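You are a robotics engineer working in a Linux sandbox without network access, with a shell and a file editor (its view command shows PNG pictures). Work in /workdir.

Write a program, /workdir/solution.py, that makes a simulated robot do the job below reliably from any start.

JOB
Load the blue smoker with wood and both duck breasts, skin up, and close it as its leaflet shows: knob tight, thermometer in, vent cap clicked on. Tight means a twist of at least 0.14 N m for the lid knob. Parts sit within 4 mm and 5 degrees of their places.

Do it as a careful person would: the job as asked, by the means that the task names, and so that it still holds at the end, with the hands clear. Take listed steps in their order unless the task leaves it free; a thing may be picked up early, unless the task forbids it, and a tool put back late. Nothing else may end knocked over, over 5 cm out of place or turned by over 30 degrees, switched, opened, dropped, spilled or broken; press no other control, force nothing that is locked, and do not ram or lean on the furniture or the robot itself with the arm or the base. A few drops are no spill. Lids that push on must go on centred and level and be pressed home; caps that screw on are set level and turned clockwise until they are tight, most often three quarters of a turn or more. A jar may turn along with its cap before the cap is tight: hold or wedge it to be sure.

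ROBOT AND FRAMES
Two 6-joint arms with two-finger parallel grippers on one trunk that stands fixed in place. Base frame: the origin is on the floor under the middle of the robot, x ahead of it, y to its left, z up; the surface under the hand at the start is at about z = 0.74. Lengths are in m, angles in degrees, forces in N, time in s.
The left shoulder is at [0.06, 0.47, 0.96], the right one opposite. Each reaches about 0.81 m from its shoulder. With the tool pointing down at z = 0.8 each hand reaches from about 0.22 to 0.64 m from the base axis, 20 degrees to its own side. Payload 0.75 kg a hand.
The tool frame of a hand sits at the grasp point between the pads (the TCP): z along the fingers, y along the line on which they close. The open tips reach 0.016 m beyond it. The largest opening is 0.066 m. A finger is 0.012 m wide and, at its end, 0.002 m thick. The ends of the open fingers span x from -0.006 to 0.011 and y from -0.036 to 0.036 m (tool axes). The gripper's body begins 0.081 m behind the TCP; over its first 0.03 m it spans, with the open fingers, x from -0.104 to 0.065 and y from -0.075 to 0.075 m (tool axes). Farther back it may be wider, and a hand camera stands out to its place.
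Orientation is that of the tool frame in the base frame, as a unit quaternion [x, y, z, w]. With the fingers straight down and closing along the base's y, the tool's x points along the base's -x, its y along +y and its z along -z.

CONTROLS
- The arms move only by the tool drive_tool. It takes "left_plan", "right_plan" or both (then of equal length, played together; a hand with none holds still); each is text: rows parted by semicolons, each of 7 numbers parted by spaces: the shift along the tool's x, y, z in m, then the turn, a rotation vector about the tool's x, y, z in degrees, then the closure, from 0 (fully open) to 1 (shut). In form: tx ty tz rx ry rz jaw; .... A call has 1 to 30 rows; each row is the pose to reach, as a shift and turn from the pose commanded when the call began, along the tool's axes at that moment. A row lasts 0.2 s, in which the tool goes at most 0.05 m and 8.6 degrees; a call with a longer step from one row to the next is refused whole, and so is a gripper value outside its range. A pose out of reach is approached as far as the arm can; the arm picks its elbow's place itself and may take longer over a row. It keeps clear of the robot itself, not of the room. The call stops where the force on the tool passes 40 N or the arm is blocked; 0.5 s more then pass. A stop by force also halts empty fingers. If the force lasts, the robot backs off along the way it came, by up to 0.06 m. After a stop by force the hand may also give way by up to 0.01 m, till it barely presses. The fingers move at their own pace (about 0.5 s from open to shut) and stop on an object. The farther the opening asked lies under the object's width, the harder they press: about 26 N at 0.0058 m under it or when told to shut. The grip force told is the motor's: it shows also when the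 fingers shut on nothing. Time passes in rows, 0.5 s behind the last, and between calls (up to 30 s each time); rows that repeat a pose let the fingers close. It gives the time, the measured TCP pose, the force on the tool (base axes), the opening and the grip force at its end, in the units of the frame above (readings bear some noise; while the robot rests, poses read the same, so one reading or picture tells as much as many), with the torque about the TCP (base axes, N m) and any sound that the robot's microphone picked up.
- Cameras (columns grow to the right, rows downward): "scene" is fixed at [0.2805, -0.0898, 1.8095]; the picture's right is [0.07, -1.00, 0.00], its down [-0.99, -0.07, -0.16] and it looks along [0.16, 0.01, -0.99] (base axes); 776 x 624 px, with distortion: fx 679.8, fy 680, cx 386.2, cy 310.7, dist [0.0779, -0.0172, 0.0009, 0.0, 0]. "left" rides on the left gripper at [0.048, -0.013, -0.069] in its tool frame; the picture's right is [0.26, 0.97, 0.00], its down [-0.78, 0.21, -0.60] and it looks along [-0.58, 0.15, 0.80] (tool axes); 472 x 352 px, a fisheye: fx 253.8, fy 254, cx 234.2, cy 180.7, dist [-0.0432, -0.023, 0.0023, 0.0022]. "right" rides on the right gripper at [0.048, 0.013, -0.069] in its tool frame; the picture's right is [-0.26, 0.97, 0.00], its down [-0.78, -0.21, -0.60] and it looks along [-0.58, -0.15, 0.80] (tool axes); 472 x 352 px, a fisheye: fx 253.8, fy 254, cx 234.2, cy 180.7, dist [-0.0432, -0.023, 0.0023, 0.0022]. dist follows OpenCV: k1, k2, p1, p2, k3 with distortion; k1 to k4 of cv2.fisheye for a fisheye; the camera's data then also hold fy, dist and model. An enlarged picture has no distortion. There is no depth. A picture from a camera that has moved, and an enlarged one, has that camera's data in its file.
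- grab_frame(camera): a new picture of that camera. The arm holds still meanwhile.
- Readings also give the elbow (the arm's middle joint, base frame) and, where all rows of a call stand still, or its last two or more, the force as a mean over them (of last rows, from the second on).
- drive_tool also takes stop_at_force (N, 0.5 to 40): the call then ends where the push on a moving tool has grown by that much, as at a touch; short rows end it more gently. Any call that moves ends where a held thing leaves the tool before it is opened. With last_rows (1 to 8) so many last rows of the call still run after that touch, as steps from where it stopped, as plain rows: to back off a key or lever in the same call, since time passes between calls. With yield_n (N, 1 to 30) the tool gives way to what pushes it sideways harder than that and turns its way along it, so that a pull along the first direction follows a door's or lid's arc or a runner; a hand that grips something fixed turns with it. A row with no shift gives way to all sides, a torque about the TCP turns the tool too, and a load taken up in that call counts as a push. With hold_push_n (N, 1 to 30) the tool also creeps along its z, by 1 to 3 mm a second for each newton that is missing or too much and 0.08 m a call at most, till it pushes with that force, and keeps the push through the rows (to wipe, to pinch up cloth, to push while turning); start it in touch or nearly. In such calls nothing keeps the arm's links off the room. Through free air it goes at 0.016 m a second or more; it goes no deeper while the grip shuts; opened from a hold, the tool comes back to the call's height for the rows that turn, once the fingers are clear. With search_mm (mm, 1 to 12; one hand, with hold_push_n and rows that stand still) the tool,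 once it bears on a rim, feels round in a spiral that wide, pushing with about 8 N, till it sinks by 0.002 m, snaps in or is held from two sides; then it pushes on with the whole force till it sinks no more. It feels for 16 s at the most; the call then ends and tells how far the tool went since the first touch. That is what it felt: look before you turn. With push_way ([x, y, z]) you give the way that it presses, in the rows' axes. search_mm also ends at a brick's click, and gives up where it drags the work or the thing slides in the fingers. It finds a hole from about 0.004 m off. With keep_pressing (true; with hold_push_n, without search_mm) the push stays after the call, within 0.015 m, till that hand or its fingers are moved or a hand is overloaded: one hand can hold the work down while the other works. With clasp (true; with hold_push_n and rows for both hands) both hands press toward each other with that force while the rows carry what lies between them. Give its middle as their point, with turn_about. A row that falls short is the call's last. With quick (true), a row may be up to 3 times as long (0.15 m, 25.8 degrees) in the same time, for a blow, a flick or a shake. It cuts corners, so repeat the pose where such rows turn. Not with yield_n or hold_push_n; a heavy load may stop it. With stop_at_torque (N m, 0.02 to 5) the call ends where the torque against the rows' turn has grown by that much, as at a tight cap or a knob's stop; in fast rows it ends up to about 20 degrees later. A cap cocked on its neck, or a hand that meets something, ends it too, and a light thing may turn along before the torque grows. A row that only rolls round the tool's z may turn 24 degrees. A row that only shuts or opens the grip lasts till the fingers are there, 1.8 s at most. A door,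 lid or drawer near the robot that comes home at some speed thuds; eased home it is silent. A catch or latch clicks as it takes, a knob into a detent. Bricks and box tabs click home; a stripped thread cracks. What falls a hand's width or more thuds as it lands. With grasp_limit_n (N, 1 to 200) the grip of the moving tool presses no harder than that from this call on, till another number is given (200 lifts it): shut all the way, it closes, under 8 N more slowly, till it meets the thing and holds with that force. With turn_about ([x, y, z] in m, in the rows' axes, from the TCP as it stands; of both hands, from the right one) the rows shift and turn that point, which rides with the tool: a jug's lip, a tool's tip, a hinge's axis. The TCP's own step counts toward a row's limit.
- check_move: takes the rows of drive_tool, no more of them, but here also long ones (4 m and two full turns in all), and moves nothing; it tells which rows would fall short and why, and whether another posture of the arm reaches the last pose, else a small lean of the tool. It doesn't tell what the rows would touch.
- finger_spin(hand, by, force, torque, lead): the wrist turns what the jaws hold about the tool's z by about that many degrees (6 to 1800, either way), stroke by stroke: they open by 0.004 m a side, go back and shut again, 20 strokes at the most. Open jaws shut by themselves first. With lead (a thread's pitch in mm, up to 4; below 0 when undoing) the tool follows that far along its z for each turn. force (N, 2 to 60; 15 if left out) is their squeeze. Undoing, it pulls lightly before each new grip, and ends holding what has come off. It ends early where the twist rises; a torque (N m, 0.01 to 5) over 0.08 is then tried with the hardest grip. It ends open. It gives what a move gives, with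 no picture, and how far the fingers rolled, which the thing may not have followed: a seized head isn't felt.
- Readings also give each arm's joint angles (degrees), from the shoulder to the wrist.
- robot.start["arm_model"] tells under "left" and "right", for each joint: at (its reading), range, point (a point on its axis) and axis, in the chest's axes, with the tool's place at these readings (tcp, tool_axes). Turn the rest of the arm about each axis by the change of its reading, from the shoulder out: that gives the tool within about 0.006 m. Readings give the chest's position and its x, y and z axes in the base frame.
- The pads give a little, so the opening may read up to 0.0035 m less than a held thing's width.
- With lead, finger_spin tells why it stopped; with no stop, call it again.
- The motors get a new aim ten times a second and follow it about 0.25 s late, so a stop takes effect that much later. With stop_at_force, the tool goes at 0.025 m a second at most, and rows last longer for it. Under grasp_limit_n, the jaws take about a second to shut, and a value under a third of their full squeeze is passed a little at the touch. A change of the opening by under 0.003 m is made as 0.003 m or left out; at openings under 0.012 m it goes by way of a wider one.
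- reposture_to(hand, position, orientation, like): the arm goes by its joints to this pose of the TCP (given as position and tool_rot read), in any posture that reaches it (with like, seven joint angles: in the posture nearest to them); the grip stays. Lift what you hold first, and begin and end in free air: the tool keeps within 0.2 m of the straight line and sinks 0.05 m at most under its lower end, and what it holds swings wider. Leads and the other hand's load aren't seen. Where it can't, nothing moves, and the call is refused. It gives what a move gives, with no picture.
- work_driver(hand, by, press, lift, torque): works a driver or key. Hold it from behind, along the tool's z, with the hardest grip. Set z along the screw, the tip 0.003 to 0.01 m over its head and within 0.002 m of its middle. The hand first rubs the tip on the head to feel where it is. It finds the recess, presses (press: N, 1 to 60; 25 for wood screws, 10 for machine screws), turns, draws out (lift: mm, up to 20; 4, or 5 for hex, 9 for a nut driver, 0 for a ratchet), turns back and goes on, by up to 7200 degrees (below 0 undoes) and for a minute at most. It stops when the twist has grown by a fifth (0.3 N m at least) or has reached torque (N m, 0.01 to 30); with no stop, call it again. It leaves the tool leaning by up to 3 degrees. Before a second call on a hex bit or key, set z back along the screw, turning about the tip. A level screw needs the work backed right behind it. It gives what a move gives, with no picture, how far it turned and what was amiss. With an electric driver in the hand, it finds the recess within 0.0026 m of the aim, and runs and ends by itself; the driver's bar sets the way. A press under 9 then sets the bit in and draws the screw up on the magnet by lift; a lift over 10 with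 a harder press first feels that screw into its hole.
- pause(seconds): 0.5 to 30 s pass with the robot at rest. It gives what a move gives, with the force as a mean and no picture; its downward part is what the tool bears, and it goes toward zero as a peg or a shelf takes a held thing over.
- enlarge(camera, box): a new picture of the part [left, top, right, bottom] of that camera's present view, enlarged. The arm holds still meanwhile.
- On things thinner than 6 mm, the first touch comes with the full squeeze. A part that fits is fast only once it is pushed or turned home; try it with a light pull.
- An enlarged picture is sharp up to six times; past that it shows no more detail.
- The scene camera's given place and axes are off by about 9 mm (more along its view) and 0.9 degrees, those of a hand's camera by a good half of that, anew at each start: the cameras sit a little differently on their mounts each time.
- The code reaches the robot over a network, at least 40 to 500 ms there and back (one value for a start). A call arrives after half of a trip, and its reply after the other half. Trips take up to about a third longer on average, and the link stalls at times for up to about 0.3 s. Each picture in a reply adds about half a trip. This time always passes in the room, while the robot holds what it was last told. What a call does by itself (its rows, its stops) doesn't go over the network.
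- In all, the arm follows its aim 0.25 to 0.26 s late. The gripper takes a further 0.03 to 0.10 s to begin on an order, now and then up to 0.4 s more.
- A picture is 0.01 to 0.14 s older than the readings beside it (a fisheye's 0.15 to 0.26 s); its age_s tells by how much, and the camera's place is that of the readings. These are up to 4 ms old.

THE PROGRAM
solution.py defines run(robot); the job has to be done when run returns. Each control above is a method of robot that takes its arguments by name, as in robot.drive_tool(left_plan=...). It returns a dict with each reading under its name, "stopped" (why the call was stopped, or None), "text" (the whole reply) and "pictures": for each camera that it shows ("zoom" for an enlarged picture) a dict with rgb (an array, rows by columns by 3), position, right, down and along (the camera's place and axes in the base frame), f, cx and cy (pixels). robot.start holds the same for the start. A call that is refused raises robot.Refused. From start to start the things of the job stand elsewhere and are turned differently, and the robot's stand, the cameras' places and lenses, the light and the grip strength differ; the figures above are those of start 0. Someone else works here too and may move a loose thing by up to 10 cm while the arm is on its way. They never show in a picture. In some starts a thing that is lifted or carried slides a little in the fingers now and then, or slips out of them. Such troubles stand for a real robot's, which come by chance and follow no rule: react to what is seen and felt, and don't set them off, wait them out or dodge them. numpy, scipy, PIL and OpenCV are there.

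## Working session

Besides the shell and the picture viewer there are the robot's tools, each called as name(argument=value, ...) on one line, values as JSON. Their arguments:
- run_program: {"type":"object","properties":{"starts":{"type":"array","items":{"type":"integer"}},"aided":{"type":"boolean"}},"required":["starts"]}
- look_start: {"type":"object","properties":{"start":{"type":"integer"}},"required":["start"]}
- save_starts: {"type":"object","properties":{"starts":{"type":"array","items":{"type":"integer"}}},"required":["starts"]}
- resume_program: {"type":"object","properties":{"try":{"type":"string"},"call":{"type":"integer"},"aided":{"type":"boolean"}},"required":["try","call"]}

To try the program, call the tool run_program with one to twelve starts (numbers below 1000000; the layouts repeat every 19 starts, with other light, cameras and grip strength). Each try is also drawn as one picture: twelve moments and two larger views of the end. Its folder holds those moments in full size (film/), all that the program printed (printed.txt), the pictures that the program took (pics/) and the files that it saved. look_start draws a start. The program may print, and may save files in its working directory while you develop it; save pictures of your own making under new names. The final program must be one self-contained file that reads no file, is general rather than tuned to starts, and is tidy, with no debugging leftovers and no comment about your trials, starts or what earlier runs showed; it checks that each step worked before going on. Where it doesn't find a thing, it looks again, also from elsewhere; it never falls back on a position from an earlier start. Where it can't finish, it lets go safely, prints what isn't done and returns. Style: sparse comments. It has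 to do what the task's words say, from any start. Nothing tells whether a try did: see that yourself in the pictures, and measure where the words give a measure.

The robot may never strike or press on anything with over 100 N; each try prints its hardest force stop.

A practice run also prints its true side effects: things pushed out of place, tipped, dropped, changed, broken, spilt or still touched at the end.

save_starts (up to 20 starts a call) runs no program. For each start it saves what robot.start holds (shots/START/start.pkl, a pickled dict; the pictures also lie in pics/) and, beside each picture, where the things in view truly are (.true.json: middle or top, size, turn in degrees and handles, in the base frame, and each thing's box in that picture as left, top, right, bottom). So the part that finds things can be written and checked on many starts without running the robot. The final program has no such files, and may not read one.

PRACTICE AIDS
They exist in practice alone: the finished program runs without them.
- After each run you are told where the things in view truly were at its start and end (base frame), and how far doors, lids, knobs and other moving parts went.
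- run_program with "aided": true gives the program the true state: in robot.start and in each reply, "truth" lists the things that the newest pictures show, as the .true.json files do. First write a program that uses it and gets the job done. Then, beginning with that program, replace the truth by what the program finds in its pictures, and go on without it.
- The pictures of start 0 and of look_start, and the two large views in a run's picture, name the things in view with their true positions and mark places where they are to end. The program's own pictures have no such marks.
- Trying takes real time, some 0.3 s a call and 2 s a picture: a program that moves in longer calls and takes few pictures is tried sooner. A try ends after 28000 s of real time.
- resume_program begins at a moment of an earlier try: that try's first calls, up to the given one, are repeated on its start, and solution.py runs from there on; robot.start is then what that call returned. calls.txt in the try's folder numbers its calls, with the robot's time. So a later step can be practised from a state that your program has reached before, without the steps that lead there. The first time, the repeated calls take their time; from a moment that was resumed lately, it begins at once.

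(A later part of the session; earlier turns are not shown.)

```bash
cd /workdir; cat src/f_world.py src/d_belief.py
```

```text
# ---------------------------------------------------------------- the things and how they are seen

MISTAKES = {"block": [flat(0, 0, 90, 0)], "grid": [flat(0, -12, 0, 0), flat(0, 12, 0, 0)]}


class Thing:
    """A thing whose pose is kept relative to what bears it: the table, another thing or an arm."""

    def __init__(self, belief, name):
        self.belief, self.name, self.sort = belief, name, name.split()[0]
        self.kind, self.parent, self.found = KINDS[self.sort], None, False
        belief.put(name, flat(400, 0, 0), [100] * 6)
        self.slot, self.origin, self.last, self.sighting = None, None, None, (np.nan, self.place())
        self.tries, self.misses, self.sought = 0, 0, False
        self.by_feel = self.sort == "duck"  # pale skin hardly shows over steel

    @property
    def blocks(self):
        return [self.name] + (self.parent.blocks if self.parent else [])

    def place(self):
        return self.parent.place() @ self.belief[self.name] if self.parent else self.belief[self.name]

    def known(self):
        return self.found and (not isinstance(self.parent, Thing) or self.parent.known())

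    def rides(self, other):
        return self is other or self.parent is other or (isinstance(self.parent, Thing) and self.parent.rides(other))

    def wanted(self):
        """The share of edges that confirms it: less if it was missed before and yet had not moved."""
        return max(0.2, self.kind.least - 0.15 - 0.08 * self.misses)

    def lose(self):
        self.last, self.found = self.place(), False

    def attach(self, parent, relative, sd):
        self.parent, self.found = parent, True
        self.belief.put(self.name, relative, sd)

    def rest(self, parent, z, shift, spin):
        """Takes the thing to stand level at a height in its new parent's frame."""
        T = inv(parent.place()) @ self.place() if parent else self.place()
        self.attach(parent, flat(*T[:2, 3], yaw_of(T), z), [shift, shift, 0.3, 0.2, 0.2, spin])


class World:
    def __init__(self, robot):
        self.robot, self.belief = robot, Belief()
        self.things = {name: Thing(self.belief, name) for name in (
            "lid", "pan", "stand", "thermometer", "cap", "guard", "grid", "board", "duck 1", "duck 2", "knob",
            "block 1", "block 2", "block 3")}
        self.belief.put("scene", np.eye(4), [8, 8, 12, 0.7, 0.7, 0.7])
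        self.arms = [Arm(robot, self.belief, name) for name in ("left", "right")]
        self.overview = Shot(robot.start["pictures"]["scene"])
        self.scene_mount = self.overview.T

    def known(self):
        return [thing for thing in self.things.values() if thing.known()]

    def scene_camera(self):
        error = self.belief["scene"]
        return pose(self.scene_mount[:3, 3] + error[:3, 3], error[:3, :3] @ self.scene_mount[:3, :3])

    def fit(self, shot, camera, blocks, subject, edges_at, size, slack=1.0, wanted=0.4):
        """Fits a subject's edges to a picture and takes the result in if enough of them match."""
        shot.T = start = camera()
        T, H = self.belief.slope(lambda: start @ inv(camera()) @ subject.place(), blocks + subject.blocks)
        ray = np.r_[T[:3, 3] - start[:3, 3], 0, 0, 0] * 0.3 / size
        noise = np.diag([0.25] * 3 + [20 / size] * 3) ** 2 + np.outer(ray, ray)
        spread = H @ self.belief.cov @ H.T + slack ** 2 * noise
        rounds = 4 if np.trace(spread[:3, :3]) > 30 or np.trace(spread[3:, 3:]) > 12 else 2
        step, information, share, count = fit_edges(shot, edges_at, T, spread, rounds)
        good = share > wanted and count > (12 if share > 0.5 else 16)
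        trace("  fit", subject.name, "ok" if good else "BAD", round(share, 2), count, step, "sd", np.sqrt(np.diag(spread))) if count or subject.name == self.focus else 0  # DEV
        if good:
            self.belief.absorb(H, spread, step, information)
            shot.T = camera()
        return share if good or (wanted > 1 and count > 12) else 0

    def around(self, thing, shot):
        """What may hide a thing in a picture; a hand's own load is masked instead."""
        near = [other for other in self.known()
                if other is not thing and norm((other.place() - thing.place())[:3, 3]) < 330
                and not (shot.fisheye and isinstance(other.parent, Arm))]
        return [(PLATFORM, pose(6 * EX))] + [(other.kind, other.place()) for other in near]

    def fit_thing(self, shot, camera, blocks, thing, wanted=0.4):
        eye, others, floor = camera()[:3, 3], self.around(thing, shot), thing.kind.lowest(thing.place()) + 1
        return self.fit(shot, camera, blocks, thing, lambda T: visible_edges(thing.kind, T, eye, others, floor),
                        thing.kind.size[:2].max(), 3 if thing.sort == "duck" else 1, wanted)

    def locate(self, shot, camera, blocks, thing, wanted=0.4, doubts=(0, 4), enough=0.72):
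        """Fits a thing as well as can be, trying with more doubt and from the poses it is easily mistaken for."""
        belief, loose = self.belief, isinstance(thing.parent, Arm)
        before = best = belief.save()
        most = 0
        scale = np.array([1, 0.25, 1, 0.3, 1.5, 0.3] if loose else [1, 1, 0, 0, 0, 1])
        for doubt in doubts:
            for mistake in [np.eye(4)] + MISTAKES.get(thing.sort, []) * (thing.parent is None):
                belief.restore(before)
                belief.value[thing.name] = belief[thing.name] @ mistake
                belief.blur(thing.name, doubt * scale)
                if doubt and not loose and len(blocks) > 1:
                    belief.blur(blocks[3], np.multiply(DRIFT, 2))
                share = self.fit_thing(shot, camera, blocks, thing, wanted)
                margin = 0.02 if not (doubt and most) else 0.15 if loose else 0.08
                bar = thing.kind.least + min(0.03 * doubt, 0.11) if doubt and loose else 0
                if share > max(most + margin, bar):
                    most, best = share, belief.save()
            if most > (0.5 if loose and not doubt else enough):
                break
        belief.restore(best)
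        shot.T = camera()
        if most and thing.sort == "thermometer" and not is_tipped(thing.place()):
            self.read_dial(shot, thing, 20 if shot.fisheye else 180)
        return most

    def read_dial(self, shot, thing, limit):
        """Corrects the thermometer's turn about its stem, by less than a limit, from where its needle points."""
        def redness(points):
            return -sample(shot.tones, shot.project(apply(thing.place(), points + 52.8 * EZ))).sum(2)

        radii, across = np.linspace(3, 11.5, 12), np.linspace(-1.5, 1.5, 31)
        axes = np.array([rz(NEEDLE + angle).T for angle in range(360)])
        rays = redness(radii[:, None] * axes[:, None, 0])
        angle = gaussian_filter1d(np.percentile(rays - np.median(rays, 0), 30, axis=1), 2, mode="wrap").argmax()
        strip = redness(radii[:, None, None] * axes[angle, 0] + across[:, None] * axes[angle, 1])
        weight = np.maximum(1e-9, 2 * strip - strip.max(1, keepdims=True) - strip.min(1, keepdims=True))
        angle = wrap(angle + np.degrees(np.polyfit(radii, weight @ across / weight.sum(1), 1)[0]))
        trace("  dial", round(angle, 1))  # DEV
        if abs(angle) < limit:
            self.belief.value[thing.name] = self.belief[thing.name] @ pose(R=rz(angle))

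    def align(self, shot, camera, blocks, things):
        """Fits several things as one, which finds a camera's pose from far off."""
        anchor, eye, parts = things[0], camera()[:3, 3], []
        for thing in things:
            into = inv(anchor.place()) @ thing.place()
            rows = visible_edges(thing.kind, thing.place(), eye, self.around(thing, shot))
            parts.append(np.c_[apply(into, rows[:, :3]), rows[:, 3:6] @ into[:3, :3].T, rows[:, 6:9] @ into[:3, :3].T,
                               rows[:, 9:]][::2])
        return self.fit(shot, camera, blocks, anchor, lambda T: np.vstack(parts), 300, 6, 0.3)

    def in_view(self, shot, thing):
        """The share of a thing's edges that a picture can show."""
        T, eye = thing.place(), shot.T[:3, 3]
        points = apply(T, visible_edges(thing.kind, T, eye, self.around(thing, shot))[:, :3])
        seen = sample(shot.free, np.r_[shot.project(points), [[0, 0]]][None], cv2.INTER_NEAREST).sum()
        return seen / max(1, len(visible_edges(thing.kind, T, eye, [])))

    def grab(self, camera):
        return Shot(self.robot.grab_frame(camera=camera)["pictures"][camera])

    def fit_fingers(self, shot, arm, wanted):
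        return self.fit(shot, arm.camera, arm.blocks + [arm.mount], arm, lambda T: finger_edges(arm.width), 200, 0.5,
                        wanted)

    def calibrate(self, arm):
        """Finds where a hand's camera sits by the fingers, seen against one background after another."""
        shares = {}
        for x, yaw in itertools.product((360, 440, 280), (0, 60, -60)):
            arm.jump(pose([x, 200 * arm.side, 990], rz(yaw) @ DOWN))
            arm.open()
            self.focus = arm.name  # DEV
            shot = self.grab(arm.name)
            shares[shot] = self.fit_fingers(shot, arm, 2)
            if max(shares.values()) > 0.945 - 0.015 * len(shares):
                break
        self.fit_fingers(max(shares, key=shares.get), arm, 0.6)
        arm.calibrated = True

    def look(self, arm, *things):
        """Looks with a hand's camera at what it holds, at these things and at landmarks; returns the shares matched."""
        shot, blocks, shares = self.grab(arm.name), arm.blocks + [arm.mount], {}
        trace("look", arm.name, "#%d" % mark(shot), "at", arm.place()[:3, 3], "q", arm.q); self.focus = things[0].name if things else None  # DEV
        if not arm.held and arm.width > OPEN - 3:
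            self.fit_fingers(shot, arm, 0.6)
        shot.T = arm.camera()
        for finger in finger_solids(arm.width):
            shot.hide(arm.place(), finger, 1.2)
        if arm.held:
            shares[arm.held] = self.locate(shot, arm.camera, blocks, arm.held, 0.3, (0, 2, 5, 11))
            wired = arm.held.sort == "grid"
            for part in arm.held.kind.outlines if wired else arm.held.kind.solids:
                shot.hide(arm.held.place(), part, 1.2 if wired else 2)
        marks = [thing for thing in self.known() if not thing.rides(arm) and self.in_view(shot, thing) > 0.3]
        marks.sort(key=lambda thing: norm(thing.place()[:3, 3] - shot.T[:3, 3]) / thing.kind.size[:2].max() ** 0.5)
        _, H = self.belief.slope(arm.camera, blocks)
        if marks and np.trace((H @ self.belief.cov @ H.T)[3:, 3:]) > 3:
            self.align(shot, arm.camera, blocks, marks)
        for thing in [thing for thing in marks if thing not in things and thing.sort != "duck"][:3]:
            self.fit_thing(shot, arm.camera, blocks, thing, 0.55)
        doubts = (0,) if arm.held and arm.held.kind.size.max() > 150 else (0, 4)  # a wide load hides too much
        for thing in things:
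            shares[thing] = self.locate(shot, arm.camera, blocks, thing, thing.wanted(), doubts,
                                        0.45 if arm.held else 0.72)
        keep(shot)  # DEV
        self.shot = shot
        return shares

    def hide_arms(self, shot):
        for arm in self.arms:
            _, points, _ = chain(arm.side, arm.q)
            for solid in hand_body(round(arm.width)).solids:
                shot.hide(arm.place(), solid, 10)
            for a, b in ((points[1], points[2]), (points[2], points[3])):
                shot.hide(np.eye(4), Solid(np.vstack([end + slab(40, 40, -40, 40).corners for end in (a, b)])), 10)

    def zoom(self, points, margin):
        """An enlarged scene picture around some points."""
        self.overview.T = self.scene_camera()
        pixels = self.overview.project(points)
        low, high = pixels.min(0) - margin * 0.65, pixels.max(0) + margin * 0.65
        grow = np.maximum(0, 110 - (high - low)) / 2
        low, high = np.clip([low - grow, high + grow], 0, self.overview.size)
        if (high - low).min() < 20:
            return None
        shot = Shot(self.robot.enlarge(camera="scene", box=[int(v) for v in (*low, *high)])["pictures"]["zoom"])
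        shot.T = self.scene_camera()
        self.hide_arms(shot)
        trace("zoom", "#%d" % mark(shot)); self.focus = None  # DEV
        return shot

    def look_from_above(self, *things):
        """Fits things on an enlarged scene picture; returns the shares matched."""
        shot = self.zoom(np.vstack([apply(thing.place(), thing.kind.wire) for thing in things]), 25)
        shares = dict.fromkeys(things, 0)
        for thing in things if shot else ():
            arm = isinstance(thing.parent, Arm) and thing.parent
            shares[thing] = self.fit_thing(shot, self.scene_camera, ["scene"], thing, 0.7 if arm else 0.5)
            if arm and thing.sort == "lid" and not shares[thing]:  # it blinds the hand's camera, so the arm may be off
                before = self.belief.save()
                self.belief.blur(arm.blocks[3], [3, 3, 0, 0, 0, 0.5])
                shares[thing] = self.fit_thing(shot, self.scene_camera, ["scene"], thing, 0.8)
                if not shares[thing]:
                    self.belief.restore(before)
        keep(shot)  # DEV
        return shares

    def layout(self, *without):
        """The bodies around, with their poses, but for some things and what they bear."""
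        return [(PLATFORM, np.eye(4))] + [(thing.kind, thing.place()) for thing in self.known()
                                          if not any(thing.rides(other) for other in without)]


def clearance(body, T, layout, far=30):
    return min([far] + [body.gap(T, other, U, far) for other, U in layout])


# ---------------------------------------------------------------- arm geometry

UPPER, BEND, FORE, HAND = 305.85, 11.227, 300.0, 199.7


def chain(side, q):
    """The tool's pose, and a point on and the direction of each joint's axis."""
    waist = rz(q[0])
    forearm = waist @ ry(q[1] + q[2])
    rolled = forearm @ rz(q[3])
    tool = rolled @ ry(q[4]) @ rz(q[5])
    shoulder = np.array([60, 470 * side, 960.0])
    elbow = shoulder + UPPER * (waist @ ry(q[1] + BEND))[:, 2]
    wrist = elbow + FORE * forearm[:, 2]
    return (pose(wrist + HAND * tool[:, 2], tool), np.array([shoulder, shoulder, elbow, wrist, wrist, wrist]),
            np.array([EZ, waist[:, 1], waist[:, 1], forearm[:, 2], rolled[:, 1], tool[:, 2]]))


def fk(side, q):
    return chain(side, q)[0]


def jacobian(side, q):
    T, points, axes = chain(side, q)
    return np.r_[np.radians(np.cross(axes, T[:3, 3] - points).T), axes.T]


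def ik(side, T):
    w = T[:3, 3] - HAND * T[:3, 2] - [60, 470 * side, 960]
    cosine = (w @ w - UPPER ** 2 - FORE ** 2) / (2 * UPPER * FORE)
    if abs(cosine) >= 1:
        return None
    bend = np.arccos(cosine)
    upper = np.arctan2(np.hypot(w[0], w[1]), w[2]) - np.arctan2(FORE * np.sin(bend), UPPER + FORE * cosine)
    waist, upper, bend = np.degrees([np.arctan2(w[1], w[0]), upper, bend])
    M = (rz(waist) @ ry(upper + bend)).T @ T[:3, :3]
    wrist = [np.arctan2(M[1, 2], M[0, 2]), np.arccos(np.clip(M[2, 2], -1, 1)), np.arctan2(M[2, 1], -M[2, 0])]
    return np.r_[waist, upper - BEND, bend + BEND, np.degrees(wrist)]


def joint_loads(side, q):
    """How much of the arm's weight each joint bears, about 1 at full stretch."""
    outward = fk(side, q)[:3, 2] @ rz(q[0])[:, 0]
    upper, fore = np.sin(np.radians([q[1] + BEND, q[1] + q[2]]))
    return np.array([0, 0.6 * upper + 0.4 * fore + 0.1 * outward, fore + 0.25 * outward, 0, outward, 0])


# ---------------------------------------------------------------- estimation

class Belief:
    """An extended Kalman filter over named vectors and poses."""

    def __init__(self):
        self.value, self.slots, self.cov = {}, {}, np.zeros((0, 0))

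    def __getitem__(self, name):
        return self.value[name]

    def save(self):
        return dict(self.value), self.cov.copy()

    def restore(self, saved):
        self.value, self.cov = dict(saved[0]), saved[1].copy()

    def moved(self, name, step):
        value = self.value[name]
        return nudge(value, step) if value.ndim == 2 else value + step

    def put(self, name, value, sd):
        """Sets a block afresh, independent of all others."""
        if name not in self.slots:
            self.slots[name] = np.arange(len(sd)) + len(self.cov)
            self.cov = np.pad(self.cov, (0, len(sd)))
        slot = self.slots[name]
        self.value[name] = value
        self.cov[slot], self.cov[:, slot] = 0, 0
        self.cov[slot, slot] = np.square(sd)

    def blur(self, name, sd):
        self.cov[self.slots[name], self.slots[name]] += np.square(sd)

    def fade(self, name, keep, sd):
        slot = self.slots[name]
        self.value[name] = self.value[name] * keep
        self.cov[slot] *= keep
        self.cov[:, slot] *= keep
        self.blur(name, np.sqrt(1 - keep ** 2) * np.array(sd))

    def slope(self, function, names):
        """A pose that depends on the named blocks, and its derivative."""
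        T, H = function(), np.zeros((6, len(self.cov)))
        for name in set(names):
            saved = self.value[name]
            for column, step in zip(self.slots[name], np.eye(len(self.slots[name])) * 1e-3):
                self.value[name] = self.moved(name, step)
                H[:, column] = between(T, function()) * 1e3
                self.value[name] = saved
        return T, H

    def derive(self, name, function, names, sd):
        """Replaces a pose by a function of the present state."""
        T, H = self.slope(function, names)
        slot, cross = self.slots[name], H @ self.cov
        self.cov[slot], self.cov[:, slot] = cross, cross.T
        self.cov[np.ix_(slot, slot)] = cross @ H.T + np.diag(np.square(sd))
        self.value[name] = T

    def absorb(self, H, spread, step, information):
        """Takes in a step that was fitted with spread as its prior."""
        gain = self.cov @ H.T
        change = gain @ np.linalg.solve(spread, step)
        self.cov = self.cov - gain @ np.linalg.solve(information @ spread + np.eye(len(step)), information) @ gain.T
        self.cov = (self.cov + self.cov.T) / 2
        self.value = {name: self.moved(name, change[slot]) for name, slot in self.slots.items()}
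```

```bash
cd /workdir; cat src/c_models.py; cat dev/g7.py dev/ls.py dev/fd.py
```

```text
# ---------------------------------------------------------------- shapes of the things
# A thing's frame is at the middle of its foot. An edge row holds a point, its tangent, the way
# inward, the change of tone expected on going inward (or zeros) and a weight.

WOOD, BLUE, RED, SKIN = (0, -0.26, 0), (-0.15, 0.44, 0.06), (-0.1, -0.74, -0.5), (0.05, -0.25, -0.05)
BLACK, STEEL, SATIN, SHINY, WHITE = (-0.45, 0, 0), (0, 0, 0), (0.15, 0, 0), (0.3, 0, 0), (0.15, -0.03, 0)
ANY, DARKER, LIGHTER = (0, 0, 0), (-1, 0, 0), (1, 0, 0)


def edge_rows(points, tangents, inward, cue, weight):
    parts = (tangents, inward, cue)
    return np.c_[points, np.hstack([np.broadcast_to(p, points.shape) for p in parts]), np.full(len(points), weight)]


def line(a, b, inward, cue=ANY, weight=1.0, count=20):
    return edge_rows(np.linspace(a, b, count), unit(np.subtract(b, a)), inward, cue, weight)


def ring(centre, radius, cue, weight=1.0, count=24):
    out = np.array([rz(a)[:, 0] for a in np.arange(count) * 360 / count])
    return edge_rows(centre + radius * out, np.cross(EZ, out), -out, cue, weight)


def frame(x, y, z, cue, weight):
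    return [side for s in (-1, 1) for side in (line([s * x, 6 - y, z], [s * x, y - 6, z], -s * EX, cue, weight, 26),
                                               line([6 - x, s * y, z], [x - 6, s * y, z], -s * EY, cue, weight, 16))]


class Outline:
    """The rim, and the sharp edges inside it, of a convex shape as seen from a point."""

    def __init__(self, corners, tone, count, weight=1.0, creases=0.0):
        hull = ConvexHull(corners)
        self.corners, self.tone, self.count, self.weight, self.creases = corners, tone, count, weight, creases
        self.middle, self.planes = hull.points[hull.vertices].mean(0), hull.equations
        self.ends, self.faces, cosine = creases_of(hull)
        self.sharp = cosine < 0.5

    def edges(self, eye):
        front = self.planes[:, :3] @ eye + self.planes[:, 3] > 0
        one, other = front[self.faces[0]], front[self.faces[1]]
        rim = one != other
        use = rim | (one & other & self.sharp & (self.creases > 0))
        a, b, rim = self.ends[0][use], self.ends[1][use], rim[use]
        if not len(a):
            return np.zeros((0, 13))
        length = norm(unit(a - eye) - unit(b - eye), axis=1)
        total = np.cumsum(length)
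        at = (np.arange(self.count) + 0.5) / self.count * total[-1]
        k = np.searchsorted(total, at)
        points = b[k] + (a[k] - b[k]) * ((total[k] - at) / length[k])[:, None]
        rows = edge_rows(points, unit(b[k] - a[k]), unit(self.middle - points), ANY, self.weight)
        rows[rim[k], 9:12] = np.nan
        rows[~rim[k], 12] *= self.creases
        return rows


def lathe(profile, y=0):
    return np.array([rz(a) @ [r, 0, z] + y * EY for a in range(0, 360, 9) for r, z in profile])


def stack(levels, corner=0.0):
    """Corners of rounded rectangles given as half length, half width and height."""
    return np.array([np.r_[np.sign(rz(a)[:2, 0]) * [x - corner, y - corner], z] + corner * rz(a)[:, 0]
                     for a in np.add.outer([0, 90, 180, 270], [1, 45, 89]).ravel() for x, y, z in levels])


def breast(profile, power=2.7):
    t = np.radians(np.arange(0, 360, 7.5))
    x, y = (np.sign(v) * abs(v) ** (2 / power) for v in (np.cos(t), np.sin(t)))
    return np.vstack([np.c_[x * a, y * b, np.full(len(t), z)] for a, b, z in profile])


class Kind(Body):
    def __init__(self, size, tone, solids, outlines, marks=(), least=0.55):
        super().__init__(solids)
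        self.size, self.tone, self.outlines = np.array(size, float), tone, outlines
        self.marks = np.vstack([np.zeros((0, 13)), *marks])
        self.least = least  # the share of its edges that a true match shows


def grid_wires():
    thin, thick = (lathe([(r, -1), (r, 1)])[::3] for r in (0.8, 1.35))
    wires = [Outline((thin * [1, 1, 56])[:, [2, 0, 1]] + [0, 12.03 * k, 2.6], SHINY, 8, 0.3) for k in range(-7, 8) if k]
    for half, far, order in ((54, 96.7, [2, 0, 1]), (88, 61.7, [0, 2, 1])):
        wires += [Outline((thick * [1, 1, half])[:, order] + np.array([s * far, 1.6, 0])[order], SHINY, 36)
                  for s in (-1, 1)]
    return wires


PAN_WALLS = [part for s in (-1, 1) for part in (box((s * 65, s * 68), (-103, 103), (0, 62)),
                                                box((-68, 68), (s * 100, s * 103), (0, 62)),
                                                box((s * 60, s * 65), (-81, 81), (42, 46.5)))]
RIBS = Body([box((s * 24.5, s * 26.5), (-80, 80), (3, 7)) for s in (-1, 1)])
COLLAR, GROMMET, NEEDLE = -70.1, 83.3, 206
BLOCK = np.array([[s * x * k, s * y * k, z] for x, y in ((15.95, 12.45), (-14.4, 14)) for s in (-1, 1)
                  for k, z in ((0.98, 0.1), (1, 16.8))])
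LID_PARTS = [slab(63, 98, 0, 7), slab(67, 102, 7, 39.5), drum(3, 40, 52), drum(8, 40, 52, COLLAR),
             drum(8, 40, 48, GROMMET)]


def lid_kind(*foot):
    return Kind((136, 206, 52), BLUE, LID_PARTS,
                [Outline(stack([*foot, (68, 103, 37.5), (66, 101, 40)], 5.5), BLUE, 140),
                 Outline(lathe([(8, 40), (8, 47), (7, 48)], GROMMET), BLACK, 24),
                 Outline(lathe([(8, 40), (8, 52)], COLLAR), STEEL, 20, 0.6),
                 Outline(lathe([(3, 40), (3, 52)]), STEEL, 12, 0.6)],
                [ring([0, COLLAR, 52], 5.3, DARKER, 0.6, 16)])


CLOSED = lid_kind((66.9, 101.9, -52.4), (68, 103, -48.4))  # on the pan, the two have one outline
KINDS = {
    "pan": Kind((136, 206, 62), BLUE, PAN_WALLS + [slab(66, 101, 0, 3)],
                [Outline(stack([(66.9, 101.9, 2.6), (68, 103, 6.6), (68, 103, 61.2)], 5), BLUE, 160)],
                frame(65.3, 100.3, 62, DARKER, 1) + frame(67.8, 102.8, 61.5, ANY, 0.6)),
    "lid": lid_kind((68, 103, 7.2)),
    "guard": Kind((112, 188, 37), SHINY,
                  [slab(55, 93, 0, 26.5), slab(6, 50, 26, 37), box((-56, 56), (91, 94), (26, 30.5)),
                   box((-56, 56), (-94, -91), (26, 30.5))],
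                  [Outline(stack([(56, 94, 26.8), (56, 94, 30)]), SATIN, 120),
                   Outline(stack([(6, 50, 26.5), (6, 50, 35), (4, 48, 37)]), SHINY, 40, 0.7)],
                  [line([-4, s * 49.5, 36], [4, s * 49.5, 36], -s * EY, ANY, 1.5, 6) for s in (-1, 1)]),
    "grid": Kind((127, 197, 30), STEEL, [slab(62, 97, 0, 1), slab(20, 1.5, 2, 30)],
                 grid_wires() + [Outline(stack([(19.8, 1.3, 3), (19.8, 1.3, 29.3)]), WOOD, 30, 0.7, 1)], least=0.45),
    "block": Kind((32, 28, 17), WOOD, [Solid(BLOCK)], [Outline(BLOCK, WOOD, 72, creases=1)], least=0.6),
    "duck": Kind((112, 50, 26), SKIN, [Solid(breast([(55, 24, 0), (55, 24, 14), (35, 13, 25)])[::3])],
                 [Outline(breast([(52.6, 22.2, 0), (55.6, 25.2, 6), (55.6, 25.2, 11), (53.2, 22.8, 18.6),
                                  (39.6, 16.2, 24.5)]), SKIN, 80)], least=0.45),
    "knob": Kind((36, 36, 28), BLACK, [drum(17.5, 14, 27.5), drum(10, 0, 14)],
                 [Outline(lathe([(15, 14.1), (16.9, 15.1), (17.7, 17), (17.7, 25), (16.8, 27), (15, 27.8)]), BLACK, 60),
                  Outline(lathe([(10, 0), (10, 14)]), BLACK, 24, 0.7)]),
    "cap": Kind((24, 24, 17), RED, [drum(12, 0, 17)],
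                [Outline(lathe([(11.9, 0), (11.9, 15.3), (11.4, 16.4), (10.3, 16.9)]), RED, 50)],
                [ring([0, 0, -0.2], 8.3, DARKER, count=24)]),
    "thermometer": Kind((36, 36, 53), STEEL, [drum(18, 40, 52.4), drum(2, 0, 40)],
                        [Outline(lathe([(18, 40), (18, 52.4)]), STEEL, 30, 0.4),
                         Outline(lathe([(2, 0), (2, 34)]), STEEL, 24, 0.6)],
                        [ring([0, 0, 52.4], 17.8, LIGHTER, count=48), ring([0, 0, 52.8], 1.7, DARKER, count=10)]),
    "stand": Kind((80, 44, 40), WOOD, [slab(40, 22, 0, 40)],
                  [Outline(stack([(40, 22, 0), (40, 22, 40)]), WOOD, 110, creases=1)]),
    "board": Kind((280, 66, 8), WHITE, [slab(140, 33, 0, 8)],
                  [Outline(stack([(140, 33, 0.5), (140, 33, 7.5)], 2), WHITE, 140)]),
}

# The leaflet's steps: the sort of part, what bears it, and its place along and above that.
SLOTS = [("block", "pan", 56, 3.3), ("block", "pan", 0, 3.3), ("block", "pan", -56, 3.3), ("guard", "pan", 0, 3.3),
         ("grid", "pan", 0, 46.5), ("duck", "pan", 46.6, 49.5), ("duck", "pan", -46.6, 49.5), ("lid", "pan", 0, 55),
         ("knob", "lid", 0, 44), ("cap", "lid", COLLAR, 41.5), ("thermometer", "lid", GROMMET, 14)]

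TIP = np.array([2.7, 0, 16])
HAND_BODY = [box((-25, 38), (-75, 75), (-108, -81)), box((-104, -30), (-23, 23), (-140, -92)),
             box((-30, 32), (-32, 32), (-215, -100)), box((38, 68), (-27, 27), (-92, -65))]
HOUSING = Body(HAND_BODY)
PLATFORM = Kind((82, 1120, 95), BLACK, [box((100, 182), (-560, 560), (TABLE, 835))], [])


def finger_solids(width):
    """The two fingers, each as a blade and a knuckle, in the tool frame."""
    blade = [(-2.1, 0, 16), (7.5, 0, 16), (-2.1, 2.2, 16), (7.5, 2.2, 16),
             (-26, 6, -50), (21, 6, -50), (-26, 30, -50), (21, 30, -50)]
    knuckle = [(x, y, z) for x, z in ((18, -35), (30, -47), (28, -60), (20, -81), (-22, -81), (-27, -50))
               for y in (6, 26 if z > -55 else 38)]
    return [Solid((np.array(part) + width / 2 * EY) * [1, s, 1]) for part in (blade, knuckle) for s in (-1, 1)]


@lru_cache(None)
def hand_body(width):
    return Body(finger_solids(width) + HAND_BODY)


def finger_edges(width):
    rows = []
    for s in (-1, 1):
        y, out = s * (width / 2 + 0.12), s * EY
        inner, outer = np.array([-0.36, s * 0.1, -1]), np.array([0.2, s * 0.43, -1])
        rows += [line([-1, y, 16.1], [5, y, 16.1], out - EZ, DARKER, 3, 8),
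                 line([-2.1, y, 16] + 3 * inner, [-2.1, y, 16] + 50 * inner, out, DARKER, count=24),
                 line([7.5, y + s * 2.15, 16] + 2 * outer, [7.5, y + s * 2.15, 16] + 30 * outer, -EX, DARKER)]
    return np.vstack(rows)


def visible_edges(kind, T, eye, others, floor=0.0):
    """The edges of a thing at T that others, listed as (kind, pose), do not hide with their parts above a floor."""
    local = apply(inv(T), eye)
    parts = [outline.edges(local) for outline in kind.outlines]
    tones = np.vstack([np.tile(o.tone, (len(p), 1)) for o, p in zip(kind.outlines, parts)] + [kind.marks[:, :3]])
    rows = np.vstack(parts + [kind.marks])
    behind, nearest = np.tile(np.array(WOOD), (len(rows), 1)), np.full(len(rows), np.inf)
    clear, sight = np.ones(len(rows), bool), apply(T, rows[:, :3]) - eye
    own = 1 - 3 / norm(sight, axis=1)
    foreign = np.minimum(own, (floor - eye[2]) / np.minimum(sight[:, 2], -1e-3))
    for other, place in [(kind, T)] + others:
        into = inv(place) @ T
        start, points = apply(into, local), apply(into, rows[:, :3])
        for solid in other.solids:
            t = solid.crossing(start, points, -0.8 if place is T else 0.3)
            clear &= t > (own if place is T else foreign)
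            behind[t < nearest], nearest = other.tone, np.minimum(t, nearest)
    contrast = tones - behind
    rim = np.isnan(rows[:, 9])
    rows[rim, 9:12] = (unit(contrast) * (norm(contrast, axis=1, keepdims=True) > 0.2))[rim]
    return rows[clear]
from ls import *
from sv import load
import gb
j=loaded('059_start181',315); g=j.things['guard']; z=load('059_start181',102)
print([t for t in z.d['truth'] if 'guard' in t['name']])
T0=flat(274,-88,-100); g.last=T0; g.found=False
base=KINDS['guard']; ims=[]
for tone in (0,0.15,0.3):
    base.outlines[0].tone=(tone,0,0)
    for lay in (j.layout(g),j.layout(g)[1:]):
        for dx in (0,):
            U=leaning(base,flat(274+dx,-90,-100),lay); b=j.belief.save()
            j.suppose(g,U,j.scene_camera,['scene'],False); DBG.clear()
            sh=j.locate(z,j.scene_camera,['scene'],g,0.3,doubts=(0,))
            print(tone,len(lay),U[:3,3],round(tilt_of(U)),'share',round(sh,2),apply(g.place(),base.middle),round(tilt_of(g.place())),round(yaw_of(g.place())))
            j.belief.restore(b); g.found=False
    ims.append(label(show(z,DBG,.6),str(tone)))
pack(ims)
from lib import *
class RR: pass
def loaded(run,call,cls=Job):
    r=RR(); r.start=pickle.load(open('/workdir/shots/0/start.pkl','rb')); return load_state(cls,r,run,call)
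# fd.py RUN.. : the scene after each forced drop, with the true pose of the dropped part
from lib import *
import re
ims=[]
for d in sorted(sum((glob.glob(f'/workdir/runs/{p}*') for p in sys.argv[1:]),[])):
    L=open(d+'/trace.txt').read().split('\n'); pend=None
    for l in L:
        if 'FORCED DROP' in l: pend=l.split()[3:5]
        m=re.search(r'SURVEY #(\d+)',l)
        if m and pend:
            try: s=pickle.load(open(d+'/shot%03d.pkl'%int(m.group(1)),'rb'))
            except FileNotFoundError: continue
            t={NAMES.get(t['name']):t for t in s['truth']}; a=t.get(pend[0]); p=t.get('pan')
            sh=Shot(s['lens']); sh.T=s['T']
            if a and p:
                rel=rz(-p['yaw'])@(np.array(a['centre'])-p['centre'])*1000+[0,0,31]
                print(d[-3:],pend,'#'+m.group(1),'rel',rel,'yaw',wrap(a['yaw']-p['yaw'],180),'tilt',a['tilt'])
            c=sh.project(np.array((a or p)['centre'])*1000).astype(int); im=show(sh,[],1)
            im=np.pad(im,((90,90),(90,90),(0,0)))[c[1]:c[1]+180,c[0]:c[0]+180]
            ims.append(label(cv2.resize(im,None,fx=1.35,fy=1.35,interpolation=cv2.INTER_CUBIC),d[-3:]+' '+pend[0])); pend=None
pack(ims)
```

```bash
cd /workdir; cat src/b_camera.py src/i_hands.py; cd dev; python3 fd.py 061
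```

```text
# ---------------------------------------------------------------- pictures

def sample(image, pixels, mode=cv2.INTER_LINEAR):
    pixels = pixels.astype("f4")
    return cv2.remap(image, pixels[..., 0], pixels[..., 1], mode, borderMode=cv2.BORDER_CONSTANT)


class Shot:
    """A picture as brightness, blueness and greenness, with its lens and place."""

    def __init__(self, data):
        self.lens = data
        u, _, v = np.linalg.svd(np.c_[data["right"], data["down"], data["along"]])
        self.T = pose(np.array(data["position"]) * 1000, u @ v)
        self.size = np.array(data["rgb"].shape[1::-1])
        r, g, b = np.moveaxis(cv2.GaussianBlur(data["rgb"].astype("f4"), (0, 0), 0.7), 2, 0)
        total = r + g + b + 30
        self.tones = np.dstack([np.log(total) / 2, 1.5 * (b - r) / total, (2 * g - r - b) / total])
        self.free = np.pad(np.ones(self.size[::-1] - 6, "u1"), 3)
        self.fisheye = data.get("model") == "fisheye"
        if self.fisheye:
            y, x = np.mgrid[:self.size[1], :self.size[0]]
            radius = np.hypot(x - data["cx"], y - data["cy"]).astype(int)
            lit = np.bincount(radius.ravel(), total.ravel() > 100) / np.maximum(1, np.bincount(radius.ravel()))
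            self.free[radius > np.nonzero(lit > 0.15)[0].max(initial=200) - 8] = 0

    def project(self, points):
        lens = self.lens
        x, y, z = np.moveaxis((np.asarray(points, float) - self.T[:3, 3]) @ self.T[:3, :3], -1, 0)
        if self.fisheye:
            r = np.hypot(x, y) + 1e-9
            t, k = np.arctan2(r, z), lens["dist"]
            q = np.minimum(t * t, 2)
            gain = t * (1 + q * (k[0] + q * (k[1] + q * (k[2] + q * k[3])))) / r
            a, b = x * gain, y * gain
        else:
            a, b = x / np.maximum(z, 1), y / np.maximum(z, 1)
            if "dist" in lens:
                q, k = np.minimum(a * a + b * b, 2), lens["dist"]
                gain = 1 + q * (k[0] + q * (k[1] + q * k[4]))
                a, b = (a * gain + 2 * k[2] * a * b + k[3] * (q + 2 * a * a),
                        b * gain + k[2] * (q + 2 * b * b) + 2 * k[3] * a * b)
        return np.stack([lens["f"] * a + lens["cx"], lens.get("fy", lens["f"]) * b + lens["cy"]], -1)

    def hide(self, T, solid, margin):
        """Masks the pixels that a solid covers, with a margin in mm."""
        corners = apply(T, solid.corners)
        cloud = (corners[:, None] + corners[None]).reshape(-1, 3) / 2
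        depth = (cloud - self.T[:3, 3]) @ self.T[:3, 2]
        if (depth > 5).sum() < 3:
            return
        hull = cv2.convexHull(np.clip(self.project(cloud[depth > 5]), -5000, 5000).astype("i4"))
        reach = margin * self.lens["f"] / max(60, norm(corners.mean(0) - self.T[:3, 3]))
        cv2.fillConvexPoly(self.free, hull, 0)
        cv2.polylines(self.free, [hull], True, 0, int(2 * reach) + 1)


def fit_edges(shot, edges_at, T0, spread, rounds=3):
    """Fits a model's edges to a picture, starting from T0 with the covariance spread.

    Returns the step from T0, its information matrix, and the share and number of edge points matched.
    """
    rng = np.random.default_rng(0)
    root = np.linalg.cholesky(spread + 1e-8 * np.eye(6))
    z, doubt = np.zeros(6), np.eye(6) * 1.5
    for stage in range(rounds + 2):
        T = nudge(T0, root @ z)
        edges = edges_at(T)
        points = apply(T, edges[:, :3])
        u = shot.project(points)
        seen = sample(shot.free, np.r_[u, [[0, 0]]][None], cv2.INTER_NEAREST)[0, :-1] > 0
        if seen.sum() < 8:
            return np.zeros(6), np.zeros((6, 6)), 0.0, 0
        edges, points, u = edges[seen], points[seen], u[seen]
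        tangent = unit(shot.project(points + 0.1 * edges[:, 3:6] @ T[:3, :3].T) - u)
        normal = np.c_[-tangent[:, 1], tangent[:, 0]]
        normal *= np.sign(((shot.project(points + 0.1 * edges[:, 6:9] @ T[:3, :3].T) - u) * normal).sum(1))[:, None]
        J = np.stack([((shot.project(apply(nudge(T, d / 100), edges[:, :3])) - u) * normal).sum(1) * 100
                      for d in np.eye(6)], 1)
        A, index = J @ root, np.arange(len(u))
        reach = np.clip(1.5 * np.sqrt(((A @ doubt) * A).sum(1)), 3, 10)[:, None, None] * np.linspace(-1, 1, 7)[:, None]
        weight = edges[:, 12] * sample(shot.free, u[:, None] + normal[:, None] * reach, cv2.INTER_NEAREST).all(1) + 1e-6
        searching = stage < rounds
        pitch = max(0.5, np.sqrt(np.mean(((A @ doubt) * A).sum(1))) / 8) if searching else 0.5
        half = 28 if searching else 10
        offsets = np.arange(-half - 2, half + 3) * pitch
        lines = u[:, None] + normal[:, None] * offsets[:, None]
        profile = sample(cv2.GaussianBlur(shot.tones, (0, 0), min(pitch, 12)) if pitch > 0.8 else shot.tones, lines)
        slope, cue = profile[:, 4:] - profile[:, :-4], edges[:, None, 9:12]
        free = sample(shot.free, lines, cv2.INTER_NEAREST)
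        free, size = free[:, 4:] * free[:, :-4], norm(slope, axis=2)
        response = size * np.where(cue.any(2), 0.1 + np.maximum((unit(slope) * cue).sum(2), 0) ** 2, 1) * free
        if searching:
            score = np.where(free > 0, response / (response + 0.15), 0.15) * weight[:, None]
            score = cv2.GaussianBlur(score.astype("f4"), (7, 1), 1.2, sigmaY=0.01)
            crowd = rng.standard_normal((3000, 6)) @ np.linalg.cholesky(doubt).T
            for _ in range(5):
                bins = np.clip(np.rint(crowd @ A.T / pitch).astype(int) + half, 0, 2 * half)
                merit = score[index, bins].sum(1) / weight.sum() - 0.004 * ((crowd + z) ** 2).sum(1)
                best = crowd[np.argsort(-merit)[:60]]
                scatter = np.linalg.cholesky(np.cov(best.T) * 0.3 + doubt * 1e-5)
                crowd = np.r_[best, best[rng.integers(0, 60, 900)] + rng.standard_normal((900, 6)) @ scatter.T]
            z = z + best[0]
            doubt = inv(inv(doubt) + A.T @ A / len(A) * 6 / max(2 * pitch, 1.2) ** 2)
            continue
        k = np.clip((response * np.exp(-0.08 * offsets[2:-2] ** 2)).argmax(1), 1, 2 * half - 1)
        for _ in range(2):
            rises = [response[index, k + s] > response[index, k] for s in (1, -1)]
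            k = np.clip(k + rises[0] - rises[1], 1, 2 * half - 1)
        left, peak, right = (response[index, k + s] for s in (-1, 0, 1))
        shift = (k - half + np.clip((right - left) / (4 * peak - 2 * left - 2 * right + 1e-6), -1, 1)) * pitch
        trust, step = weight * peak ** 2 / (peak ** 2 + 0.04 ** 2), np.zeros(6)
        slack = max(0.7, 0.25 * shot.lens["f"] / norm(T[:3, 3] - shot.T[:3, 3]))
        for _ in range(8):
            miss = (shift - A @ step) / slack
            w = trust / (1 + miss ** 2) ** 2 / (2 * slack) ** 2
            step = np.linalg.solve(A.T @ (A * w[:, None]) + np.eye(6), A.T @ (w * shift) - z)
        z = z + step
    matched = trust * (abs(miss) < 1.7)
    DBG.append((shot, u + normal * (A @ step)[:, None], matched / weight))  # DEV
    return root @ z, J.T @ (J * w[:, None]), matched.sum() / weight.sum(), int((matched > weight / 2).sum())


# ---------------------------------------------------------------- handling

WEIGHTS = {"pan": 12, "lid": 4.6, "guard": 1.8, "duck": 1.6, "stand": 1.3, "grid": 0.7}  # N
GRIPS = {"duck": 5, "cap": 3}  # N; anything else takes the full grip
DEPTHS = {"guard": 17, "grid": 15.5, "lid": 7, "knob": 8, "cap": 10.5, "thermometer": 34}  # from first touch to seat
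RESTS = {"block": 7, "guard": 5, "duck": 7, "knob": 4.2, "cap": 5.2, "thermometer": 17}  # higher is not in the seat
LEVEL = {"grid": 3.2, "lid": 2.6}  # the most tilt in the seat
UNGUIDED, PEGS = ("block", "guard", "duck"), ("knob", "thermometer")


class Hands(Survey):
    """Taking, carrying, sliding and setting down."""

    def confirm(self, arm, thing):
        """Checks a thing from close by; if glare hides it time and again, the scene camera's word has to do."""
        self.belief.blur(thing.name, [0.4, 0.4, 0, 0, 0, 0.4])
        if not self.look(arm, thing)[thing] and thing.misses < 2 and self.in_view(self.shot, thing) > 0.1:
            thing.misses += 1
            raise Trouble(f"the {thing.sort} is not where it was")

    def approach(self, arm, thing, hold):
        """Brings the open hand over a thing; returns what gives the tool pose at a height above the hold."""
        def aim(height=0.0):
            return raised(thing.place() @ hold.T, height)

        trace("GRASP", thing.name, arm.name, hold.note, thing.place()[:3, 3])  # DEV
        planned, arm.hold = thing.place(), hold
        arm.jump(arm.over(aim(), max(915, aim(90)[2, 3])))
        arm.open()
        self.look(arm)
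        arm.jaw = 1 - hold.opening / OPEN
        for height in (55, 22):
            arm.go(aim(height))
            self.confirm(arm, thing)
            if norm(between(planned, thing.place())[:3 if thing.sort in ROUND else 6]) > 20:
                raise Trouble(f"the {thing.sort} stands otherwise than planned")
        return aim

    def enclose(self, arm, thing, hold):
        aim = self.approach(arm, thing, hold)
        arm.go(aim(7), 8)
        arm.settle(aim(7), 1.0)
        if arm.creep(aim())[2] < -4.5:
            for other in HOLDS.get(thing.sort, []):
                other.cost += abs(other.T[:3, 1] @ hold.T[:3, 1])
            raise Trouble(f"the fingers meet something beside the {thing.sort}")
        arm.settle(aim())
        self.look(arm, thing); audit(self, thing, None); trace("  grasp miss", between(aim(), arm.place()))  # DEV

    def grip(self, arm, thing):
        most = arm.hold.width + (7 if thing.sort == "pan" else 3)
        arm.shut(GRIPS.get(thing.sort, 200))
        if arm.width > most and thing.sort in GRIPS:  # a light grip stalls if the fingertips rub on something
            arm.creep(raised(arm.place(), 2.5))
            arm.shut(GRIPS[thing.sort])
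        if not arm.hold.least < arm.width < most:
            raise Trouble(f"the fingers closed to {arm.width:.0f} mm on the {thing.sort}")

    def grasp(self, arm, thing, hold):
        self.enclose(arm, thing, hold)
        self.grip(arm, thing)
        thing.origin, thing.misses = (thing.parent, self.belief[thing.name]), 0
        relative = inv(arm.place()) @ thing.place()
        relative[1, 3] -= apply(relative, hold.point)[1]
        thing.attach(arm, relative, [1.2, 1, 1.2, 1.5, 2, 1.5])
        arm.held = thing

    def mislay(self, thing):
        """Notes that a thing has to be sought somewhere below where it was."""
        T = thing.place()
        floor = heights(apply(T, [thing.kind.middle]), self.layout(thing))[0]
        thing.attach(None, raised(T, floor - thing.kind.lowest(T)), [5] * 6)
        thing.lose()

    def let_go(self, arm, parent, z, shift=2.0, spin=2.0):
        thing, arm.held = arm.held, None
        if parent or tilt_of(thing.place()) < 10:
            thing.rest(parent, z, shift, spin)
        else:
            self.mislay(thing)
        arm.relax()
        arm.open(arm.hold.release)
        ways = [raised(arm.place(), height) for height in (50, 35, 20)]
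        arm.go(next((T for T in ways if arm.joints_for(T) is not None), ways[-1]), 12)
        if thing.found:
            self.look(arm, thing)
            audit(self, thing, thing.parent)  # DEV

    def check_load(self, arm, *things):
        """Looks at how the held thing sits, and at some other things."""
        thing = arm.held
        if arm.width < arm.hold.least:
            raise Trouble(f"the {thing.sort} slipped out")
        self.belief.blur(thing.name, [0.25, 0.1, 0.25, 0.3, 0.5, 0.2])
        shares = self.look(arm, *things)
        if things and thing.kind.size.max() > 100:
            audit(self, thing, things[0])  # DEV
            for other, share in self.look_from_above(thing, *things).items():
                shares[other] += share
        for other in things:
            if not shares[other] and self.in_view(self.shot, other) > 0.3:
                other.misses += 1
                raise Trouble(f"the {other.sort} is not where it was")
        if things and not shares[thing] and not thing.by_feel:  # it gets one fresh grip
            thing.by_feel = True
            raise Trouble(f"the {thing.sort} is not seen in the hand")
        return shares[thing]

    def carry(self, arm, goal, margin):
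        """Takes the held thing to a tool pose, as low as what stands on the way allows."""
        thing, start = arm.held, arm.place()
        layout, hand = self.layout(thing), hand_body(round(arm.width))

        def is_clear(tool):
            T = tool @ self.belief[thing.name]
            points = apply(T, thing.kind.wire)
            return (clearance(thing.kind, T, layout, margin) >= margin and clearance(hand, tool, layout, 14) >= 14
                    and (points[:, 2].min() > TABLE + 50 or self.room_at(points) > 15))

        for z in max(start[2, 3], goal[2, 3]) + np.arange(0, 150, 12):
            path = arm.path(at_height(start, z), at_height(goal, z))
            if path and all(is_clear(arm.place(q)) for q in path):
                if z > start[2, 3] + 2:
                    arm.go(at_height(start, z), 15)
                arm.go(at_height(goal, z), 20)
                if z > goal[2, 3] + 2:
                    arm.go(goal, 12)
                return
        raise Trouble(f"there is no way for the {thing.sort}")

    def hover(self, arm, aim, parent, height, via=()):
        """Lifts the held thing and brings it over its place, by way of some points as far as they are in reach."""
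        thing = arm.held
        arm.load = -WEIGHTS.get(thing.sort, 0) * EZ
        arm.go(raised(arm.place(), 22), 8)
        margin = 14 if self.check_load(arm) else 35
        for point in via:
            stop = nudge(aim(height), np.r_[point - (aim() @ self.belief[thing.name])[:2, 3], np.zeros(4)])
            if strain(arm, stop) < np.inf:
                self.carry(arm, stop, margin)
        self.carry(arm, aim(height), margin)
        if parent:
            self.belief.blur(parent.blocks[-1], [0.4, 0.4, 0, 0, 0, 0.2])
        for _ in range(3):
            self.check_load(arm, *[parent] * bool(parent))
            audit(self, thing, parent)  # DEV
            miss = between(arm.place(), aim(height))
            if norm(miss[:2]) < 2.5 and norm(miss[3:]) < 1.5:
                break
            arm.go(aim(height), 8)

    def line_up(self, arm, aim, parent, height):
        """Brings the held thing closely over its place."""
        foot = self.belief[arm.held.name][:3, 3]
        if norm((aim(height) - arm.place())[:3, 3]) > 5:
            arm.go(aim(height), 10)
        for _ in range(3):
            arm.settle(aim(height), point=foot)
            self.check_load(arm, parent)
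            audit(self, arm.held, parent)  # DEV
            if norm(between(arm.place() @ pose(foot), aim(height) @ pose(foot))[[0, 1, 5]]) < 0.9:
                break

    def lower(self, arm, aim, height, stir=0.0, end=-2.5):
        """Sets the held thing down from a height above its place, feeling for it; tells how high it came to rest."""
        foot = self.belief[arm.held.name][:3, 3]
        if stir:
            arm.creep(aim(height - 3), foot, learn=False)
            height -= 11
            miss = arm.creep(aim(height), foot, stir, learn=False)
            trace("  stirred to", round(height, 1), "miss", miss)  # DEV
            if miss[2] < -4:
                return height - miss[2]
        levels, step = np.linspace(height, end, int((height - end) / 6 + 2.6), retstep=True)
        rest = np.inf
        for height in levels[1:]:
            last, rest = rest, height - arm.creep(aim(height), foot, learn=False)[2]
            trace("  lowered to", round(height, 1), "rest", round(rest, 1), between(arm.place() @ pose(foot), aim(height) @ pose(foot)))  # DEV
            if rest > height + 4 and rest > last + 0.6 * step:
                break
        return rest

    def seat(self, arm, aim, parent):
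        """Lowers the held thing into its seat, feeling for the way in."""
        sort = arm.held.sort
        depth, peg = DEPTHS.get(sort, 0), sort in PEGS
        gap = depth + 4.5 + peg if depth else 7
        if sort == "guard":  # its skirts have to pass the ledges first
            self.line_up(arm, aim, parent, 48)
            self.lower(arm, aim, 48, end=gap + 2)
        for stir in (2, 3.5, 2.5, 4.5, 3):
            self.line_up(arm, aim, parent, gap)
            rest = self.lower(arm, aim, gap, stir * (sort not in PEGS + UNGUIDED))
            trace("REST", sort, rest)  # DEV
            if peg and rest > 3:
                arm.press(6, **{"search_mm": 4} if rest > depth - 5 - depth / 10 else {})
                rest = (arm.place() - aim())[2, 3]
                trace("REST after search", rest)  # DEV
            if sort in LEVEL and rest < 5.5:
                self.belief.blur(arm.held.name, [2] * 6)
                self.look(arm)
                trace("LEVEL", sort, round(rest, 1), turn_of(arm.held.place())[:2], round(tilt_of(arm.held.place()), 1)); audit(self, arm.held, parent)  # DEV
                if rest < 4.8 and tilt_of(arm.held.place()) < LEVEL[sort] - 0.4 * rest:
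                    return
            elif rest < RESTS.get(sort, 0):
                if sort in UNGUIDED:
                    self.line_up(arm, aim, parent, max(rest, 0) + 0.5)
                return
            self.belief.blur(parent.blocks[-1], [1, 1, 0, 0, 0, 0.5])
        raise Trouble(f"the {sort} does not go into its seat")

    def put(self, arm, parent, goal, via=()):
        """Carries the held thing to a pose on the table or on another thing and lets it go there."""
        thing = arm.held

        def aim(above=0.0):
            return raised((parent.place() @ goal if parent else goal) @ inv(self.belief[thing.name]), above)

        miss = between(arm.place(), aim())
        if parent and thing.sort in UNGUIDED and norm(miss[:3]) < 9 and norm(miss[3:]) < 12:
            self.check_load(arm, parent)
            self.line_up(arm, aim, parent, 2)
        elif parent:
            self.hover(arm, aim, parent, max(parent.kind.size[2] + 15 - goal[2, 3], 20))
            self.seat(arm, aim, parent)
        else:
            self.hover(arm, aim, None, 22, via)
            self.lower(arm, aim, 22)
        self.let_go(arm, parent, goal[2, 3])

    def set_aside(self, thing, plan, via=()):
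        _, arm, hold, goal = plan
        self.grasp(arm, thing, hold)
        self.put(arm, None, goal, via)

    def drag(self, thing, choices, goal):
        plan = plan_drag(self.arms, thing, choices, goal, self.layout(thing))
        if not plan:
            raise Trouble(f"no hand can slide the {thing.sort}")
        arm, hold, end = plan
        self.grasp(arm, thing, hold)
        aim = end @ inv(self.belief[thing.name])
        arm.load = unit(arm.place()[:3, 3] - aim[:3, 3]) * WEIGHTS[thing.sort]
        with suppress(Trouble):
            way = between(arm.place(), aim)
            if norm(way[:2]) > 40:
                arm.go(nudge(aim, -way * 25 / norm(way[:2])), 10)
            arm.go(aim, 6)
        self.let_go(arm, None, TABLE, 5, 4)

    def shove(self, thing, arm, hold, end, beyond=3):
        """Slides a light thing with the fingers behind it, aiming beyond the end since the arm trails."""
        aim = self.approach(arm, thing, hold)
        arm.go(aim(), 6)
        arm.go(pose(beyond * unit((end - thing.place())[:3, 3])) @ end @ hold.T, 4)
        thing.attach(None, end, [3, 3, 0.3, 0.2, 0.2, 5])
        arm.go(arm.over(arm.place(), TABLE + 120), 10)
        self.look(arm, thing)
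187 ['guard', '23'] #125 rel [23.01 -0.6  71.  ] yaw -23.0 tilt 10
187 ['grid', '80'] #157 rel [35.79 69.64 77.  ] yaw 0.0 tilt 0
187 ['lid', '87'] #217 rel [-53.32  75.08  70.  ] yaw 7.0 tilt 27
188 ['guard', '18'] #118 rel [11. -1. 66.] yaw -13.0 tilt 17
188 ['grid', '27'] #144 rel [10. 25. 77.] yaw 0.0 tilt 0
189 ['guard', '11'] #113 rel [-4. -3. 22.] yaw 1.0 tilt 0
189 ['grid', '58'] #137 rel [202. 295.  15.] yaw 9.0 tilt 0
189 ['lid', '142'] #192 rel [-150.  137.   30.] yaw -17.0 tilt 4
190 ['guard', '44'] #106 rel [44.87 -4.57 58.  ] yaw -15.0 tilt 0
191 ['guard', '39'] #110 rel [37.99 -0.66 58.  ] yaw -10.0 tilt 0
192 ['guard', '43'] #103 rel [43.03  1.25 58.  ] yaw -9.0 tilt 0
192 ['grid', '71'] #152 rel [206.98 226.42  15.  ] yaw 7.0 tilt 0
192 ['lid', '58'] #204 rel [-91.85  66.61  58.  ] yaw -17.0 tilt 37
193 ['guard', '58'] #125 rel [59.  2. 58.] yaw -13.0 tilt 0
194 ['guard', '90'] #131 rel [107.   4.  54.] yaw 34.0 tilt 31
194 ['grid', '56'] #186 rel [148. 277.  15.] yaw -4.0 tilt 0
194 ['lid', '58'] #238 rel [-90.  50.  62.] yaw -26.0 tilt 34
195 ['guard', '16'] #108 rel [22. -5. 42.] yaw 0.0 tilt 21
196 ['guard', '60'] #121 rel [63. -5. 58.] yaw -28.0 tilt 0
196 ['grid', '113'] #148 rel [ 45. 194.  46.] yaw -2.0 tilt 19
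197 ['guard', '101'] #124 rel [112.97  -2.97  47.  ] yaw -16.0 tilt 35
198 ['guard', '42'] #135 rel [40.  3. 58.] yaw -12.0 tilt 0
```

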